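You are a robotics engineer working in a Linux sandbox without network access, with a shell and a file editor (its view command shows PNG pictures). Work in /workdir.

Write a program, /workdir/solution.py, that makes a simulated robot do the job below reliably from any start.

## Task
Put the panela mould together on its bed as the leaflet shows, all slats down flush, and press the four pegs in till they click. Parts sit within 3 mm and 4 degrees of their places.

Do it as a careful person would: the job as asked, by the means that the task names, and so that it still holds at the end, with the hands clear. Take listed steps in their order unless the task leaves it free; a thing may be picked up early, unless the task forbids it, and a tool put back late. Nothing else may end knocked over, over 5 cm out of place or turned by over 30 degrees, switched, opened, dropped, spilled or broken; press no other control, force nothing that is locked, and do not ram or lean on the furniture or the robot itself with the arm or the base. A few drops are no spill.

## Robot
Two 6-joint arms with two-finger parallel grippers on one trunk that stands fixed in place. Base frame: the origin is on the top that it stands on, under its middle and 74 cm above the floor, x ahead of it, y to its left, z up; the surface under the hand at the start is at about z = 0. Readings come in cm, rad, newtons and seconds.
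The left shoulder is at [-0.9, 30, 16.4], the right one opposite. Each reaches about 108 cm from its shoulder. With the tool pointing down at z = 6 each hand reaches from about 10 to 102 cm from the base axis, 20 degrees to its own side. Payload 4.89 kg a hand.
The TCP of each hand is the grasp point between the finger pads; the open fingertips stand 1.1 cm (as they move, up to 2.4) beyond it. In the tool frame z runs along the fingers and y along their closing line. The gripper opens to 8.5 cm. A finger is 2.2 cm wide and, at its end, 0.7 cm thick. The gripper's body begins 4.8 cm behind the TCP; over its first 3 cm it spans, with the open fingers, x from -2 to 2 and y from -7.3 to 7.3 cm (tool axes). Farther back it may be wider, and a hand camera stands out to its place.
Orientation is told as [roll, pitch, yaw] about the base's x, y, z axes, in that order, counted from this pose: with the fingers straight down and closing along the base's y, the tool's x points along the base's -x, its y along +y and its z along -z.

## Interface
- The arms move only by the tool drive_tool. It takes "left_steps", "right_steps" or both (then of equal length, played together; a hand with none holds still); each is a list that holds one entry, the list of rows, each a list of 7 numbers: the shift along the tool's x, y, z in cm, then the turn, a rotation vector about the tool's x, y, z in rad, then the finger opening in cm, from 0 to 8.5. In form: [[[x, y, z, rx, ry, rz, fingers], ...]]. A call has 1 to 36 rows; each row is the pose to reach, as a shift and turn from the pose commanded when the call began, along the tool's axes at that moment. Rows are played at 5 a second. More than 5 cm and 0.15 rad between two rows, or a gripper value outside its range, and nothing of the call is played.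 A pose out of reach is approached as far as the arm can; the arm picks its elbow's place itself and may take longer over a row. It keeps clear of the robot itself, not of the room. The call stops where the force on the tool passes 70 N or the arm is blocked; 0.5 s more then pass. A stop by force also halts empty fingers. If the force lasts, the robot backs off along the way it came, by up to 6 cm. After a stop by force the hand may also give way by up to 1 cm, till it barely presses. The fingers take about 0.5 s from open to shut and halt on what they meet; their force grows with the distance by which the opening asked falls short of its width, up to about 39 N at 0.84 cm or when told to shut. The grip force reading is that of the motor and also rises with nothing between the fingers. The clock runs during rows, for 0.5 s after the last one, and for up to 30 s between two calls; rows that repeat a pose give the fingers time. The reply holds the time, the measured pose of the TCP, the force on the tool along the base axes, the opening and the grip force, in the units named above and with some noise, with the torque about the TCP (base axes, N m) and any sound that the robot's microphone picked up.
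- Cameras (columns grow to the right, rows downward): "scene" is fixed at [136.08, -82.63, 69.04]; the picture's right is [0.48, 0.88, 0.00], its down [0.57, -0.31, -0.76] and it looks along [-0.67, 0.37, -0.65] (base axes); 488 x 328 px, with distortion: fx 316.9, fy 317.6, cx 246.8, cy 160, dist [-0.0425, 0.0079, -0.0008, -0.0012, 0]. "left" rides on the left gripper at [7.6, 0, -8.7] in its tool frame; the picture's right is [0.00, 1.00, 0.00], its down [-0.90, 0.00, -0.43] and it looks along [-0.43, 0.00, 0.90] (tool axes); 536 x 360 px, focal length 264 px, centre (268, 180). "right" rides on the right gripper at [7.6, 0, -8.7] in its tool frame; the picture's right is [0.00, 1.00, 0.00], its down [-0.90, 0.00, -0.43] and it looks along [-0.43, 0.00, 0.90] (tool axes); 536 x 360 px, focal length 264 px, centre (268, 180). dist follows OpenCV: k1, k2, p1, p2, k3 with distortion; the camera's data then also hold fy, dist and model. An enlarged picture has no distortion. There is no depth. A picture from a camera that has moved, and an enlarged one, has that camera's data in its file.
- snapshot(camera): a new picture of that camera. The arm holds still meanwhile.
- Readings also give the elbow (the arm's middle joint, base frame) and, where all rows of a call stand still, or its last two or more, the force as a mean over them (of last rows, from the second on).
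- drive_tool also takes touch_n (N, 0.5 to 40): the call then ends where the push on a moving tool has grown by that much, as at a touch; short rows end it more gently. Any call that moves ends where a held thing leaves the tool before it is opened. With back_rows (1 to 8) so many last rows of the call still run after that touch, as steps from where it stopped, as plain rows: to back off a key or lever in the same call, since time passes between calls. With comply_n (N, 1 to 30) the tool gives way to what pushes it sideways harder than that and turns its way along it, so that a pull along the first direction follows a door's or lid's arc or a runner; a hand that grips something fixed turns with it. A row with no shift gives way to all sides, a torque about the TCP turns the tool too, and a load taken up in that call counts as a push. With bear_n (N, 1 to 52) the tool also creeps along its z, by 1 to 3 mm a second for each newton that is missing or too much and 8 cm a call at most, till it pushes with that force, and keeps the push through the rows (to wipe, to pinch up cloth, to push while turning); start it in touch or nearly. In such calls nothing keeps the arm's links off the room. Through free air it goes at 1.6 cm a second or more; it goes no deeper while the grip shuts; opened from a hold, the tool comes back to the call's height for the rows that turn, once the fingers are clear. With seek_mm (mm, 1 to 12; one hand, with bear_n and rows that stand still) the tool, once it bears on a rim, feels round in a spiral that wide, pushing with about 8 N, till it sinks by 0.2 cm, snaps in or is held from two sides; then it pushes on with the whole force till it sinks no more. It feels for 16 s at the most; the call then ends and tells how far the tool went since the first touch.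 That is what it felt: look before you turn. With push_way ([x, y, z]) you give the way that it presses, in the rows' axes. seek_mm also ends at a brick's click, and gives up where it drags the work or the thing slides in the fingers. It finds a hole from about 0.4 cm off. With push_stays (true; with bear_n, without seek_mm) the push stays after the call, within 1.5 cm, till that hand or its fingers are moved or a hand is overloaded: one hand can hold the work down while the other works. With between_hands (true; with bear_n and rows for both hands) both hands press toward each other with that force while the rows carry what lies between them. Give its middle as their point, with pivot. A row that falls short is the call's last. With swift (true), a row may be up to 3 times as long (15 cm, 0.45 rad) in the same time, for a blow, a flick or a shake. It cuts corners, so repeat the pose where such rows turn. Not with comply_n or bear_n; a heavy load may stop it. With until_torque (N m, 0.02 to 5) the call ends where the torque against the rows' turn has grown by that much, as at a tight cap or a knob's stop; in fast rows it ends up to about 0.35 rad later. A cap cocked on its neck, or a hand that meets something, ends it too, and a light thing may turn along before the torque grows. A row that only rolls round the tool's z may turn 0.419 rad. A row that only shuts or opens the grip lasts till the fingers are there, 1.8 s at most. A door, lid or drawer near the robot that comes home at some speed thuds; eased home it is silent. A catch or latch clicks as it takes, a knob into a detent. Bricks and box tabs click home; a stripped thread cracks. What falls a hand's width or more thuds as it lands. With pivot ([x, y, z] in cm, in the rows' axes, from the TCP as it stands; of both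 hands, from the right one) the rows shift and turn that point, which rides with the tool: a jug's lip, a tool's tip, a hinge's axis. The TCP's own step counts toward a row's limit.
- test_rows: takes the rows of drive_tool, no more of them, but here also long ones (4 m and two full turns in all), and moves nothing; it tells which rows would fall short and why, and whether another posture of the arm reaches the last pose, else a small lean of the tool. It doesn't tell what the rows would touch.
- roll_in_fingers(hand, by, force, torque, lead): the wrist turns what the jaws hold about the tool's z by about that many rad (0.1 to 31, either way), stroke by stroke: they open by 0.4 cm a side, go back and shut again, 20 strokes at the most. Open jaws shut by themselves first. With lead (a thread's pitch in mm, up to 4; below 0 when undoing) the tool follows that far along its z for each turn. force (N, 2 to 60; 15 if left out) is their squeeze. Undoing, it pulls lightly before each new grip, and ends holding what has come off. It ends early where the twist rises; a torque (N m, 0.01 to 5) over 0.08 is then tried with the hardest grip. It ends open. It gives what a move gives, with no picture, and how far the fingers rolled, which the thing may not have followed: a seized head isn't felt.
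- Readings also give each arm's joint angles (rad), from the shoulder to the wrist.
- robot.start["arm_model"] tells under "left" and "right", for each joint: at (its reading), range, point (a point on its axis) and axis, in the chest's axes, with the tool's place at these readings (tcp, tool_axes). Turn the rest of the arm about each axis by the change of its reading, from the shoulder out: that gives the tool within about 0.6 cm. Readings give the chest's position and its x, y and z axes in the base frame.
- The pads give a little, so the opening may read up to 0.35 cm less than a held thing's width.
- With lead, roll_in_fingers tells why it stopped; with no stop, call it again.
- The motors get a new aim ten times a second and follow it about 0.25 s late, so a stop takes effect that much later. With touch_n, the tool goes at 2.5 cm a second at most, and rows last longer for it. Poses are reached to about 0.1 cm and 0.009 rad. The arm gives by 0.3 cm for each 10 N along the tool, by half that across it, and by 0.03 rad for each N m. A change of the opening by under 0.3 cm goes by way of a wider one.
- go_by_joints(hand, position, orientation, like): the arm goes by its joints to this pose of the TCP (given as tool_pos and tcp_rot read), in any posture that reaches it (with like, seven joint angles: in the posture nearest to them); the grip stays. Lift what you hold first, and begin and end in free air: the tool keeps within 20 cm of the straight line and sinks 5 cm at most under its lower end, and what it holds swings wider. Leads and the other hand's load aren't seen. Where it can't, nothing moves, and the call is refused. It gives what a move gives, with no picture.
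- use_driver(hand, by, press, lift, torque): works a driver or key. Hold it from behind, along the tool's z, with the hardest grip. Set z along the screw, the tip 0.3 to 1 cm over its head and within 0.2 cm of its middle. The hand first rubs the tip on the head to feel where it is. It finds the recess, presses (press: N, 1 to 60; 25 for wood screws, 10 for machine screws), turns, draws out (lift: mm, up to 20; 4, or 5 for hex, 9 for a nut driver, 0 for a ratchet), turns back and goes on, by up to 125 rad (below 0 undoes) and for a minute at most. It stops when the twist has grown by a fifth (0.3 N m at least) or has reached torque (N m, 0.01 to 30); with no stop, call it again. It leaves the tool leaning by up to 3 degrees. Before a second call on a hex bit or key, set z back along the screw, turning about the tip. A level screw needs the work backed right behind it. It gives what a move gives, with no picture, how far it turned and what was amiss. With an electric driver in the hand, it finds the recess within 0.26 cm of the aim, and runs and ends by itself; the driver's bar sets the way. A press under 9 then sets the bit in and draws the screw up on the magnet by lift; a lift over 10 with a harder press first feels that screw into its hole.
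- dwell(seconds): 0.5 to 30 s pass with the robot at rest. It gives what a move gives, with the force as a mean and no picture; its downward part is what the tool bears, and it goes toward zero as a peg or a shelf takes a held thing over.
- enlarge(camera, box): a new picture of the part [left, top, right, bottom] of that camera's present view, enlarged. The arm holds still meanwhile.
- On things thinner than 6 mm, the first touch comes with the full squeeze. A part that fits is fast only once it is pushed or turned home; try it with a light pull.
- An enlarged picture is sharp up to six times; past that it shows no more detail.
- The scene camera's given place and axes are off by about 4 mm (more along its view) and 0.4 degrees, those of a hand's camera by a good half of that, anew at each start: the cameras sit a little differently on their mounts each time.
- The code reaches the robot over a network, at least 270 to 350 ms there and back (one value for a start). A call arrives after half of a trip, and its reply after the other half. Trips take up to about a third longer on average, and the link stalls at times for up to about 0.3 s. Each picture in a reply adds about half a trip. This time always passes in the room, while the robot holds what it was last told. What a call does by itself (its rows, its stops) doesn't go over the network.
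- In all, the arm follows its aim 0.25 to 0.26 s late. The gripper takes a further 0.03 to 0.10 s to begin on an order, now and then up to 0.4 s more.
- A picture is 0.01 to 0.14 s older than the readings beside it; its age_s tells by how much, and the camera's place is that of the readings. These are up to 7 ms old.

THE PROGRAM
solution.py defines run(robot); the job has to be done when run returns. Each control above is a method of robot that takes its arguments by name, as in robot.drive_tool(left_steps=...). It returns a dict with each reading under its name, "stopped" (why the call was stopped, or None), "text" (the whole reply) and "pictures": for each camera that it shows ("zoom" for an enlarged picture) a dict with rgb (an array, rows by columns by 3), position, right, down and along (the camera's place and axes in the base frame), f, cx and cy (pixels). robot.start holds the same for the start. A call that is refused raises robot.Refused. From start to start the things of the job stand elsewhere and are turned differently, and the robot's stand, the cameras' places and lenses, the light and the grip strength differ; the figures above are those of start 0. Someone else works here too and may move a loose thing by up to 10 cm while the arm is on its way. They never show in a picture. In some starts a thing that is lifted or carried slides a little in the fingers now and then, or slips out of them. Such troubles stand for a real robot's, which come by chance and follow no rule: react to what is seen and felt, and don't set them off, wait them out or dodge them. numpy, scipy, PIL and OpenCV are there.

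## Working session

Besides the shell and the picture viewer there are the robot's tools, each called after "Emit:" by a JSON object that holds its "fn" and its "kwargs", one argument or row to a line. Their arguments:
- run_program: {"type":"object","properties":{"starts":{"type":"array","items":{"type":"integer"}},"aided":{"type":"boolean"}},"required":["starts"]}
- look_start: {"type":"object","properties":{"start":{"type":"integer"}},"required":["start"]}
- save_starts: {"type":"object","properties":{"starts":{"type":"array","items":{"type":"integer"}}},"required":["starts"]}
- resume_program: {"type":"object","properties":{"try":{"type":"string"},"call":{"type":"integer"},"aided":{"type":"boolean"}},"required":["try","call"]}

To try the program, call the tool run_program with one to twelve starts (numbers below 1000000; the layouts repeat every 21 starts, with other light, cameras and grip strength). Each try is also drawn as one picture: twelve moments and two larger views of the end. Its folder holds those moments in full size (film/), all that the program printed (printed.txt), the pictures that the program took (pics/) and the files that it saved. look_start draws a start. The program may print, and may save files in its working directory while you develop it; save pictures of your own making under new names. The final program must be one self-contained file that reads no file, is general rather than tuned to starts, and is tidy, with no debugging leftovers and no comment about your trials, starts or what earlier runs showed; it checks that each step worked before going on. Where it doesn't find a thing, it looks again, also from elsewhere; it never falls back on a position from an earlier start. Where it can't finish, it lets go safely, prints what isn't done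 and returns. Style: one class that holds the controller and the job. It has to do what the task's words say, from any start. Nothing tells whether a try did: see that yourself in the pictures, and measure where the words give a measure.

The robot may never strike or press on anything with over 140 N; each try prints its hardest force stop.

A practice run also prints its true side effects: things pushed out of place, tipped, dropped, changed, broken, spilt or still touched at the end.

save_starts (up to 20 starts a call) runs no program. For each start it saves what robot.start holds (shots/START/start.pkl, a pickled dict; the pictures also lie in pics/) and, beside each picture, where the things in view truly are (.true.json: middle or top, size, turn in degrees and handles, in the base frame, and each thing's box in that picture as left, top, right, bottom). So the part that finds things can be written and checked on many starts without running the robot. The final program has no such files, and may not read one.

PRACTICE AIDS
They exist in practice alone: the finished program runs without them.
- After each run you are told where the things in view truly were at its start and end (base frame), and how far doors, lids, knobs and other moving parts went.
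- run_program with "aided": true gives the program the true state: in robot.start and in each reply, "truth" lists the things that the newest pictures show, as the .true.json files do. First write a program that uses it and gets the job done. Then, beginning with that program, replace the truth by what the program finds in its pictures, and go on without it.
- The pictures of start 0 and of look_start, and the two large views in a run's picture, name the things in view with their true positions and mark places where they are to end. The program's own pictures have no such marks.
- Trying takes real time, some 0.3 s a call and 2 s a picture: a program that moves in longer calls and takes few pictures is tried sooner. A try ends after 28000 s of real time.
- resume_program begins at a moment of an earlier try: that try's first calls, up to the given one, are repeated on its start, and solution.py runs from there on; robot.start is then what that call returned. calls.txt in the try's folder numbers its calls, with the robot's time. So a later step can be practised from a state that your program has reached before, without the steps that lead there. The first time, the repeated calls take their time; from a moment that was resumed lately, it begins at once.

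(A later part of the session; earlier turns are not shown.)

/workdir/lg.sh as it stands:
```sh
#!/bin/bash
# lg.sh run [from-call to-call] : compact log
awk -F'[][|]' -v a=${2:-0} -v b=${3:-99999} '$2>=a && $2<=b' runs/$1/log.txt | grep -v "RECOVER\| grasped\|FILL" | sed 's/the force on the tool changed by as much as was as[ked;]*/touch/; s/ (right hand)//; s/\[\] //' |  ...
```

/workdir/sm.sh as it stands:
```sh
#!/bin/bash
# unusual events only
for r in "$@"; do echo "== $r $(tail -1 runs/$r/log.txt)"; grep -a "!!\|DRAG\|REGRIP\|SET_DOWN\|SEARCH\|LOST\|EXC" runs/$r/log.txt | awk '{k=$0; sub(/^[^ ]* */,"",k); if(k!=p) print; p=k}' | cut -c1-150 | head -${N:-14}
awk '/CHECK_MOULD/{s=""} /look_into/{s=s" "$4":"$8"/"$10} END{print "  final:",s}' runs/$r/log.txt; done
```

Emit:
{"fn": "run_program", "kwargs": {
  "starts": [1037,1058,1079,1100,1121,1040,1041,1045,1048,1049,1039]
}}

```text
start 1037: the program ran to its end; ended at 896 s after 444 calls; force stops 0; side effects: none; picture: runs/024_start1037/film.png
truly, at the start (base frame, cm): panela mould bed middle [64.3, -43.4, 2.2], turned 137.0 degrees; long slat middle [84.7, -73.0, 2.8], turned -136.0 degrees; long slat middle [103.5, -72.0, 1.8], turned 47.0 degrees; long slat middle [89.1, -60.2, 2.8], turned 44.0 degrees; cross slat middle [36.0, -4.7, 1.8], turned -137.0 degrees; end beam middle [57.1, -20.5, 2.8], turned 39.0 degrees; cross slat middle [43.8, -17.0, 2.8], turned -135.0 degrees; end beam middle [39.6, -12.7, 2.8], turned -135.0 degrees; locking peg middle [92.9, -41.6, 3.5], turned -108.0 degrees; locking peg middle [87.0, -47.4, 1.4], turned 110.0 degrees; locking peg middle [78.8, -68.2, 4.0], turned 47.0 degrees; locking peg middle [85.6, -39.9, 3.5], turned 113.0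 degrees; mould leaflet middle [42.0, -62.4, 13.3], turned 135.0 degrees; cross slat board middle [45.6, -18.7, 0.5], turned 135.0 degrees; red t-shirt middle [22.7, 11.9, 3.5]
truly, at the end (base frame, cm): panela mould bed middle [64.3, -43.4, 2.2], turned 137.0 degrees; long slat middle [64.3, -43.4, 4.9], turned -43.0 degrees; long slat middle [68.5, -38.8, 4.9], turned 137.0 degrees; long slat middle [60.1, -47.9, 4.9], turned 137.0 degrees; cross slat middle [66.8, -45.8, 4.9], turned -133.0 degrees; end beam middle [56.2, -35.9, 4.9], turned 47.0 degrees; cross slat middle [61.7, -41.0, 4.9], turned -133.0 degrees; end beam middle [72.3, -50.8, 4.9], turned -133.0 degrees; locking peg middle [50.1, -42.5, 5.2], turned -85.0 degrees; locking peg middle [62.5, -29.2, 5.2], turned 105.0 degrees; locking peg middle [78.6, -44.2, 5.2], turned -87.0 degrees; locking peg middle [66.2, -57.5, 5.2], turned 85.0 degrees; cross slat board middle [45.6, -18.7, 0.5], turned 135.0 degrees; mould leaflet middle [42.0, -62.4, 13.3], turned 135.0 degrees; long slat board middle [90.2, -63.3, 2.3], turned 135.0 degrees
All slats are flush and all pegs are home.

start 1058: the program ran to its end; ended at 936 s after 458 calls; force stops 0; side effects: none; picture: runs/024_start1058/film.png
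truly, at the start (base frame, cm): panela mould bed middle [64.3, -43.4, 2.2], turned 137.0 degrees; long slat middle [84.7, -73.0, 2.8], turned -136.0 degrees; long slat middle [103.5, -72.0, 1.8], turned 47.0 degrees; long slat middle [89.1, -60.2, 2.8], turned 44.0 degrees; cross slat middle [36.0, -4.7, 1.8], turned -137.0 degrees; end beam middle [57.1, -20.5, 2.8], turned 39.0 degrees; cross slat middle [43.8, -17.0, 2.8], turned -135.0 degrees; end beam middle [39.6, -12.7, 2.8], turned -135.0 degrees; locking peg middle [92.9, -41.6, 3.5], turned -108.0 degrees; locking peg middle [87.0, -47.4, 1.4], turned 110.0 degrees; locking peg middle [78.8, -68.2, 4.0], turned 47.0 degrees; locking peg middle [85.6, -39.9, 3.5], turned 113.0 degrees; mould leaflet middle [42.0, -62.4, 13.3], turned 135.0 degrees; cross slat board middle [45.6, -18.7, 0.5], turned 135.0 degrees; red t-shirt middle [22.7, 11.9, 3.5]
truly, at the end (base frame, cm): panela mould bed middle [64.3, -43.4, 2.2], turned 137.0 degrees; long slat middle [60.0, -47.9, 4.9], turned -43.0 degrees; long slat middle [64.3, -43.4, 4.9], turned 137.0 degrees; long slat middle [68.5, -38.8, 4.9], turned -43.0 degrees; cross slat middle [66.8, -45.7, 4.9], turned -133.0 degrees; end beam middle [72.3, -50.8, 4.9], turned 47.0 degrees; cross slat middle [61.7, -40.9, 4.9], turned -133.0 degrees; end beam middle [56.2, -35.8, 4.9], turned -133.0 degrees; locking peg middle [50.1, -42.5, 5.2], turned -63.0 degrees; locking peg middle [62.5, -29.2, 5.2], turned 109.0 degrees; locking peg middle [78.6, -44.2, 5.2], turned -94.0 degrees; locking peg middle [66.2, -57.5, 5.2], turned 141.0 degrees; long slat board middle [90.2, -63.3, 2.3], turned 135.0 degrees; mould leaflet middle [42.0, -62.4, 13.3], turned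 135.0 degrees; cross slat board middle [45.6, -18.7, 0.5], turned 135.0 degrees
All slats are flush and all pegs are home.

start 1079: the program ran to its end; ended at 962 s after 456 calls; force stops 0; side effects: none; picture: runs/024_start1079/film.png
truly, at the start (base frame, cm): panela mould bed middle [64.3, -43.4, 2.2], turned 137.0 degrees; long slat middle [84.7, -73.0, 2.8], turned -136.0 degrees; long slat middle [103.5, -72.0, 1.8], turned 47.0 degrees; long slat middle [89.1, -60.2, 2.8], turned 44.0 degrees; cross slat middle [36.0, -4.7, 1.8], turned -137.0 degrees; end beam middle [57.1, -20.5, 2.8], turned 39.0 degrees; cross slat middle [43.8, -17.0, 2.8], turned -135.0 degrees; end beam middle [39.6, -12.7, 2.8], turned -135.0 degrees; locking peg middle [92.9, -41.6, 3.5], turned -108.0 degrees; locking peg middle [87.0, -47.4, 1.4], turned 110.0 degrees; locking peg middle [78.8, -68.2, 4.0], turned 47.0 degrees; locking peg middle [85.6, -39.9, 3.5], turned 113.0 degrees; mould leaflet middle [42.0, -62.4, 13.3], turned 135.0 degrees; cross slat board middle [45.6, -18.7, 0.5], turned 135.0 degrees; red t-shirt middle [22.7, 11.9, 3.5]
truly, at the end (base frame, cm): panela mould bed middle [64.3, -43.4, 2.2], turned 137.0 degrees; long slat middle [60.1, -48.0, 4.9], turned 137.0 degrees; long slat middle [64.3, -43.4, 4.9], turned 137.0 degrees; long slat middle [68.6, -38.9, 4.9], turned 137.0 degrees; cross slat middle [66.9, -45.8, 4.9], turned -133.0 degrees; end beam middle [56.3, -36.0, 4.9], turned 47.0 degrees; cross slat middle [61.7, -41.1, 4.9], turned -133.0 degrees; end beam middle [72.3, -50.9, 4.9], turned -133.0 degrees; locking peg middle [50.1, -42.5, 5.2], turned -27.0 degrees; locking peg middle [62.5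, -29.2, 5.2], turned 107.0 degrees; locking peg middle [78.6, -44.2, 5.2], turned -148.0 degrees; locking peg middle [66.2, -57.5, 5.2], turned 96.0 degrees; long slat board middle [90.2, -63.3, 2.3], turned 135.0 degrees; mould leaflet middle [42.0, -62.4, 13.3], turned 135.0 degrees; cross slat board middle [45.6, -18.7, 0.5], turned 135.0 degrees
All slats are flush and all pegs are home.

start 1100: the program ran to its end; ended at 938 s after 471 calls; force stops 0; side effects: none; picture: runs/024_start1100/film.png
truly, at the start (base frame, cm): panela mould bed middle [64.3, -43.4, 2.2], turned 137.0 degrees; long slat middle [84.7, -73.0, 2.8], turned -136.0 degrees; long slat middle [103.5, -72.0, 1.8], turned 47.0 degrees; long slat middle [89.1, -60.2, 2.8], turned 44.0 degrees; cross slat middle [36.0, -4.7, 1.8], turned -137.0 degrees; end beam middle [57.1, -20.5, 2.8], turned 39.0 degrees; cross slat middle [43.8, -17.0, 2.8], turned -135.0 degrees; end beam middle [39.6, -12.7, 2.8], turned -135.0 degrees; locking peg middle [92.9, -41.6, 3.5], turned -108.0 degrees; locking peg middle [87.0, -47.4, 1.4], turned 110.0 degrees; locking peg middle [78.8, -68.2, 4.0], turned 47.0 degrees; locking peg middle [85.6, -39.9, 3.5], turned 113.0 degrees; mould leaflet middle [42.0, -62.4, 13.3], turned 135.0 degrees; cross slat board middle [45.6, -18.7, 0.5], turned 135.0 degrees; red t-shirt middle [22.7, 11.9, 3.5]
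truly, at the end (base frame, cm): panela mould bed middle [64.3, -43.4, 2.2], turned 137.0 degrees; long slat middle [60.1, -47.9, 4.9], turned -43.0 degrees; long slat middle [64.3, -43.4, 4.9], turned 137.0 degrees; long slat middle [68.5, -38.8, 4.9], turned 137.0 degrees; cross slat middle [66.8, -45.8, 4.9], turned -133.0 degrees; end beam middle [56.2, -35.9, 4.9], turned 47.0 degrees; cross slat middle [61.7, -41.0, 4.9], turned -133.0 degrees; end beam middle [72.4, -50.9, 4.9], turned -133.0 degrees; locking peg middle [50.1, -42.5, 5.2], turned -108.0 degrees; locking peg middle [62.5, -29.2, 5.2], turned 107.0 degrees; locking peg middle [78.6, -44.2, 5.2], turned -151.0 degrees; locking peg middle [66.2, -57.5, 5.2], turned 100.0 degrees; long slat board middle [90.2, -63.3, 2.3], turned 135.0 degrees; mould leaflet middle [42.0, -62.4, 13.3], turned 135.0 degrees; cross slat board middle [45.6, -18.7, 0.5], turned 135.0 degrees
All slats are flush and all pegs are home.

start 1121: the program ran to its end; ended at 991 s after 499 calls; force stops 0; side effects: none; picture: runs/024_start1121/film.png
truly, at the start (base frame, cm): panela mould bed middle [64.3, -43.4, 2.2], turned 137.0 degrees; long slat middle [84.7, -73.0, 2.8], turned -136.0 degrees; long slat middle [103.5, -72.0, 1.8], turned 47.0 degrees; long slat middle [89.1, -60.2, 2.8], turned 44.0 degrees; cross slat middle [36.0, -4.7, 1.8], turned -137.0 degrees; end beam middle [57.1, -20.5, 2.8], turned 39.0 degrees; cross slat middle [43.8, -17.0, 2.8], turned -135.0 degrees; end beam middle [39.6, -12.7, 2.8], turned -135.0 degrees; locking peg middle [92.9, -41.6, 3.5], turned -108.0 degrees; locking peg middle [87.0, -47.4, 1.4], turned 110.0 degrees; locking peg middle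 [78.8, -68.2, 4.0], turned 47.0 degrees; locking peg middle [85.6, -39.9, 3.5], turned 113.0 degrees; mould leaflet middle [42.0, -62.4, 13.3], turned 135.0 degrees; red t-shirt middle [22.7, 11.9, 3.5]; cross slat board middle [45.6, -18.7, 0.5], turned 135.0 degrees
truly, at the end (base frame, cm): panela mould bed middle [64.3, -43.4, 2.2], turned 137.0 degrees; long slat middle [60.1, -47.9, 4.9], turned -43.0 degrees; long slat middle [64.4, -43.4, 4.9], turned -43.0 degrees; long slat middle [68.6, -38.8, 4.9], turned 137.0 degrees; cross slat middle [66.9, -45.8, 4.9], turned -133.0 degrees; end beam middle [56.3, -35.9, 4.9], turned 47.0 degrees; cross slat middle [61.7, -41.0, 4.9], turned -133.0 degrees; end beam middle [72.4, -50.9, 4.9], turned -133.0 degrees; locking peg middle [50.1, -42.5, 5.2], turned -148.0 degrees; locking peg middle [62.5, -29.2, 5.2], turned -132.0 degrees; locking peg middle [78.6, -44.2, 5.2], turned -101.0 degrees; locking peg middle [66.2, -57.5, 5.2], turned 107.0 degrees; long slat board middle [90.2, -63.3, 2.3], turned 135.0 degrees; mould leaflet middle [42.0, -62.4, 13.3], turned 135.0 degrees; cross slat board middle [45.6, -18.7, 0.5], turned 135.0 degrees
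All slats are flush and all pegs are home.

start 1040: the program ran to its end; ended at 1190 s after 534 calls; force stops 0; side effects: none; picture: runs/024_start1040/film.png
truly, at the start (base frame, cm): panela mould bed middle [62.3, -39.7, 2.2], turned -42.0 degrees; long slat middle [95.6, -66.5, 2.8], turned -134.0 degrees; long slat middle [91.7, -62.7, 2.8], turned -134.0 degrees; long slat middle [85.2, -61.0, 2.8], turned -137.0 degrees; cross slat middle [53.8, -12.4, 2.8], turned 54.0 degrees; end beam middle [32.4, 2.6, 1.1], turned 45.0 degrees; cross slat middle [35.0, -11.1, 2.8], turned -127.0 degrees; end beam middle [40.5, -21.7, 2.8], turned 53.0 degrees; locking peg middle [66.3, -63.1, 3.5], turned 52.0 degrees; locking peg middle [78.6, -51.6, 1.4], turned -79.0 degrees; locking peg middle [76.0, -55.5, 1.8], turned -41.0 degrees; locking peg middle [83.0, -32.7, 3.5], turned -129.0 degrees; mould leaflet middle [47.1, -66.3, 13.3], turned 127.0 degrees; cross slat board middle [40.1, -13.3, 0.5], turned 142.0 degrees; red t-shirt middle [19.1, 15.5, 3.5]
truly, at the end (base frame, cm): panela mould bed middle [62.3, -39.7, 2.2], turned -42.0 degrees; long slat middle [66.5, -35.0, 4.9], turned 138.0 degrees; long slat middle [58.2, -44.3, 4.9], turned 138.0 degrees; long slat middle [62.4, -39.7, 4.9], turned 138.0 degrees; cross slat middle [65.0, -42.0, 4.9], turned 48.0 degrees; end beam middle [54.1, -32.3, 4.9], turned -132.0 degrees; cross slat middle [59.8, -37.3, 4.9], turned -132.0 degrees; end beam middle [70.5, -47.0, 4.9], turned 48.0 degrees; locking peg middle [48.1, -39.1, 5.2], turned 90.0 degrees; locking peg middle [76.6, -40.2, 5.2], turned 160.0 degrees; locking peg middle [60.3, -25.5, 5.2], turned -163.0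 degrees; locking peg middle [64.4, -53.8, 5.2], turned -120.0 degrees; mould leaflet middle [47.1, -66.3, 13.3], turned 127.0 degrees; long slat board middle [88.9, -60.0, 2.3], turned 136.0 degrees
Trying again: the right hand did not get hold of the peg.
All slats are flush and all pegs are home.

start 1041: the program ran to its end; ended at 1539 s after 576 calls; force stops 0; side effects: none; picture: runs/024_start1041/film.png
truly, at the start (base frame, cm): panela mould bed middle [62.9, -38.9, 2.2], turned 135.0 degrees; long slat middle [95.7, -66.7, 2.8], turned -136.0 degrees; long slat middle [92.6, -65.0, 2.8], turned 41.0 degrees; long slat middle [88.1, -58.8, 2.8], turned -136.0 degrees; cross slat middle [34.4, -0.4, 1.8], turned -132.0 degrees; end beam middle [38.5, -24.0, 2.8], turned 63.0 degrees; cross slat middle [40.3, -13.4, 2.8], turned -135.0 degrees; end beam middle [36.1, -9.2, 2.8], turned -135.0 degrees; locking peg middle [75.6, -66.4, 1.6], turned -48.0 degrees; locking peg middle [75.7, -31.4, 3.5], turned 72.0 degrees; locking peg middle [99.3, -52.1, 1.8], turned -40.0 degrees; locking peg middle [81.3, -46.4, 0.8], turned 111.0 degrees; mould leaflet middle [50.9, -68.3, 13.3], turned 139.0 degrees; cross slat board middle [42.1, -15.2, 0.5], turned 135.0 degrees
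truly, at the end (base frame, cm): panela mould bed middle [62.5, -38.2, 2.2], turned 137.0 degrees; long slat middle [66.7, -33.7, 4.9], turned -43.0 degrees; long slat middle [62.5, -38.2, 4.9], turned 137.0 degrees; long slat middle [58.2, -42.7, 4.9], turned -43.0 degrees; cross slat middle [65.0, -40.6, 4.9], turned -133.0 degrees; end beam middle [54.5, -30.7, 4.9], turned 47.0 degrees; cross slat middle [59.9, -35.9, 4.9], turned -133.0 degrees; end beam middle [70.5, -45.7, 4.9], turned -133.0 degrees; locking peg middle [76.7, -39.0, 5.2], turned 32.0 degrees; locking peg middle [64.3, -52.4, 5.2], turned 47.0 degrees; locking peg middle [48.2, -37.4, 5.2], turned -70.0 degrees; locking peg middle [81.6, -47.2, 0.8], turned 107.0 degrees; cross slat board middle [42.1, -15.2, 0.5], turned 135.0 degrees
Trying again: the peg slipped out of the right hand.
No long slat is to be seen on the bench.
Stopping: the mould could not be finished.
Not in place: long slat, long slat, long slat, cross slat, cross slat, end beam, end beam, peg, peg, peg, peg.

start 1045: the program ran to its end; ended at 1071 s after 506 calls; force stops 0; side effects: none; picture: runs/024_start1045/film.png
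truly, at the start (base frame, cm): panela mould bed middle [62.9, -38.9, 2.2], turned 135.0 degrees; long slat middle [87.0, -70.8, 2.8], turned 47.0 degrees; long slat middle [89.5, -62.6, 2.8], turned -135.0 degrees; long slat middle [85.6, -58.7, 2.8], turned -135.0 degrees; cross slat middle [44.6, -28.3, 2.8], turned 27.0 degrees; end beam middle [44.6, -17.7, 2.8], turned -135.0 degrees; cross slat middle [32.7, -2.3, 1.8], turned 54.0 degrees; end beam middle [37.8, -17.0, 2.8], turned -134.0 degrees; locking peg middle [97.9, -70.7, 3.5], turned 146.0 degrees; locking peg middle [68.1, -63.3, 3.5], turned -180.0 degrees; locking peg middle [77.9, -26.4, 3.5], turned 29.0 degrees; locking peg middle [78.0, -49.3, 1.4], turned -138.0 degrees; mould leaflet middle [36.8, -56.3, 13.3], turned 120.0 degrees; cross slat board middle [42.1, -15.2, 0.5], turned 135.0 degrees; red t-shirt middle [19.1, 15.5, 3.5]
truly, at the end (base frame, cm): panela mould bed middle [62.9, -38.9, 2.2], turned 135.0 degrees; long slat middle [67.4, -34.5, 4.9], turned -45.0 degrees; long slat middle [63.0, -38.9, 4.9], turned -45.0 degrees; long slat middle [58.6, -43.3, 4.9], turned 135.0 degrees; cross slat middle [65.4, -41.3, 4.9], turned 45.0 degrees; end beam middle [70.7, -46.7, 4.9], turned -135.0 degrees; cross slat middle [60.5, -36.4, 4.9], turned 45.0 degrees; end beam middle [55.2, -31.1, 4.9], turned -135.0 degrees; locking peg middle [77.2, -40.2, 5.2], turned 175.0 degrees; locking peg middle [48.7, -37.5, 5.2], turned -162.0 degrees; locking peg middle [64.3, -53.1, 5.2], turned 59.0 degrees; locking peg middle [61.6, -24.7, 5.2], turned -121.0 degrees; long slat board middle [86.6, -59.7, 2.3], turned 135.0 degrees; mould leaflet middle [36.8, -56.3, 13.3], turned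 120.0 degrees; cross slat board middle [42.1, -15.2, 0.5], turned 135.0 degrees
Trying again: the peg slipped out of the right hand.
All slats are flush and all pegs are home.

start 1048: the program ran to its end; ended at 1135 s after 517 calls; force stops 0; side effects: none; picture: runs/024_start1048/film.png
truly, at the start (base frame, cm): panela mould bed middle [59.9, -40.2, 2.2], turned 135.0 degrees; long slat middle [93.3, -66.1, 2.8], turned -136.0 degrees; long slat middle [84.3, -68.2, 2.8], turned -128.0 degrees; long slat middle [85.6, -58.2, 2.8], turned -136.0 degrees; cross slat middle [42.7, -25.3, 2.8], turned 43.0 degrees; end beam middle [67.4, -17.9, 2.4], turned -26.0 degrees; cross slat middle [35.0, -19.8, 2.8], turned -169.0 degrees; end beam middle [34.1, -7.0, 2.8], turned 38.0 degrees; locking peg middle [94.7, -43.7, 0.8], turned -115.0 degrees; locking peg middle [67.3, -68.4, 3.5], turned 161.0 degrees; locking peg middle [95.0, -72.2, 3.5], turned 52.0 degrees; locking peg middle [77.1, -60.3, 4.0], turned 170.0 degrees; mould leaflet middle [40.1, -57.5, 13.3], turned 125.0 degrees; cross slat board middle [42.5, -14.7, 0.5], turned 135.0 degrees; red t-shirt middle [19.1, 15.5, 3.5]
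truly, at the end (base frame, cm): panela mould bed middle [59.9, -40.2, 2.2], turned 135.0 degrees; long slat middle [64.3, -35.9, 4.9], turned 135.0 degrees; long slat middle [59.9, -40.2, 4.9], turned -45.0 degrees; long slat middle [55.5, -44.6, 4.9], turned -45.0 degrees; cross slat middle [62.3, -42.7, 4.9], turned 45.0 degrees; end beam middle [52.1, -32.4, 4.9], turned 44.0 degrees; cross slat middle [57.4, -37.7, 4.9], turned -135.0 degrees; end beam middle [67.6, -48.1, 4.9], turned 45.0 degrees; locking peg middle [58.6, -26.0, 5.2], turned -26.0 degrees; locking peg middle [61.1, -54.4, 5.2], turned -41.0 degrees; locking peg middle [74.1, -41.6, 5.2], turned 132.0 degrees; locking peg middle [45.7, -38.7, 5.2], turned 134.0 degrees; cross slat board middle [42.5, -14.7, 0.5], turned 135.0 degrees; mould leaflet middle [40.1, -57.5, 13.3], turned 125.0 degrees
All slats are flush and all pegs are home.

start 1049: the program ran to its end; ended at 1023 s after 475 calls; force stops 0; side effects: none; picture: runs/024_start1049/film.png
truly, at the start (base frame, cm): panela mould bed middle [65.5, -36.7, 2.2], turned 133.0 degrees; long slat middle [93.4, -66.4, 2.8], turned -135.0 degrees; long slat middle [89.5, -62.6, 2.8], turned -135.0 degrees; long slat middle [85.6, -58.7, 2.8], turned -135.0 degrees; cross slat middle [51.0, -20.7, 2.8], turned -130.0 degrees; end beam middle [40.0, -6.4, 2.8], turned -52.0 degrees; cross slat middle [32.3, -22.2, 2.8], turned 49.0 degrees; end beam middle [26.7, -14.9, 2.8], turned -105.0 degrees; locking peg middle [79.8, -27.1, 3.5], turned 25.0 degrees; locking peg middle [74.2, -64.5, 1.8], turned 123.0 degrees; locking peg middle [97.5, -68.9, 3.5], turned -128.0 degrees; locking peg middle [90.7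, -74.8, 1.3], turned 95.0 degrees; mould leaflet middle [41.4, -61.9, 13.3], turned 131.0 degrees; cross slat board middle [40.6, -16.4, 0.5], turned 138.0 degrees; red t-shirt middle [19.1, 15.5, 3.5]
truly, at the end (base frame, cm): panela mould bed middle [65.5, -36.7, 2.2], turned 133.0 degrees; long slat middle [70.0, -32.5, 4.9], turned -47.0 degrees; long slat middle [61.0, -41.0, 4.9], turned -47.0 degrees; long slat middle [65.5, -36.7, 4.9], turned -47.0 degrees; cross slat middle [63.1, -34.2, 4.9], turned -137.0 degrees; end beam middle [58.0, -28.7, 4.9], turned -137.0 degrees; cross slat middle [67.8, -39.3, 4.9], turned 43.0 degrees; end beam middle [73.0, -44.7, 4.9], turned -137.0 degrees; locking peg middle [66.3, -50.9, 5.2], turned -25.0 degrees; locking peg middle [64.6, -22.4, 5.2], turned 59.0 degrees; locking peg middle [51.3, -34.9, 5.2], turned -111.0 degrees; locking peg middle [79.6, -38.5, 5.2], turned 86.0 degrees; cross slat board middle [40.6, -16.4, 0.5], turned 138.0 degrees; mould leaflet middle [41.4, -61.9, 13.3], turned 131.0 degrees
All slats are flush and all pegs are home.

start 1039: the program ran to its end; ended at 972 s after 475 calls; force stops 0; side effects: none; picture: runs/024_start1039/film.png
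truly, at the start (base frame, cm): panela mould bed middle [61.3, -42.0, 2.2], turned 134.0 degrees; long slat middle [89.6, -74.2, 2.8], turned 63.0 degrees; long slat middle [89.4, -64.0, 2.8], turned -134.0 degrees; long slat middle [85.4, -60.2, 2.8], turned -134.0 degrees; cross slat middle [39.3, -22.1, 2.8], turned 42.0 degrees; end beam middle [27.5, -7.5, 1.1], turned 49.0 degrees; cross slat middle [42.5, -28.2, 2.8], turned -116.0 degrees; end beam middle [37.7, -8.2, 2.8], turned -136.0 degrees; locking peg middle [101.4, -61.6, 1.8], turned -61.0 degrees; locking peg middle [94.1, -43.1, 3.5], turned -33.0 degrees; locking peg middle [81.8, -35.5, 3.5], turned -109.0 degrees; locking peg middle [85.5, -54.6, 1.8], turned -23.0 degrees; mould leaflet middle [48.3, -66.2, 13.3], turned 145.0 degrees; cross slat board middle [43.6, -14.3, 0.5], turned 134.0 degrees
truly, at the end (base frame, cm): panela mould bed middle [61.3, -42.0, 2.2], turned 134.0 degrees; long slat middle [65.7, -37.7, 4.9], turned 134.0 degrees; long slat middle [56.8, -46.4, 4.9], turned 134.0 degrees; long slat middle [61.3, -42.1, 4.9], turned -46.0 degrees; cross slat middle [63.7, -44.5, 4.9], turned 44.0 degrees; end beam middle [53.6, -34.2, 4.9], turned 44.0 degrees; cross slat middle [58.8, -39.5, 4.9], turned -136.0 degrees; end beam middle [68.9, -49.9, 4.9], turned -136.0 degrees; locking peg middle [75.4, -43.6, 5.2], turned -160.0 degrees; locking peg middle [47.1, -40.5, 5.2], turned -78.0 degrees; locking peg middle [62.4, -56.3, 5.2], turned -97.0 degrees; locking peg middle [60.1, -27.8, 5.2], turned 113.0 degrees; mould leaflet middle [48.3, -66.2, 13.3], turned 145.0 degrees; long slat board middle [86.5, -61.2, 2.3], turned 136.0 degrees; cross slat board middle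 [43.6, -14.3, 0.5], turned 134.0 degrees
All slats are flush and all pegs are home.
```

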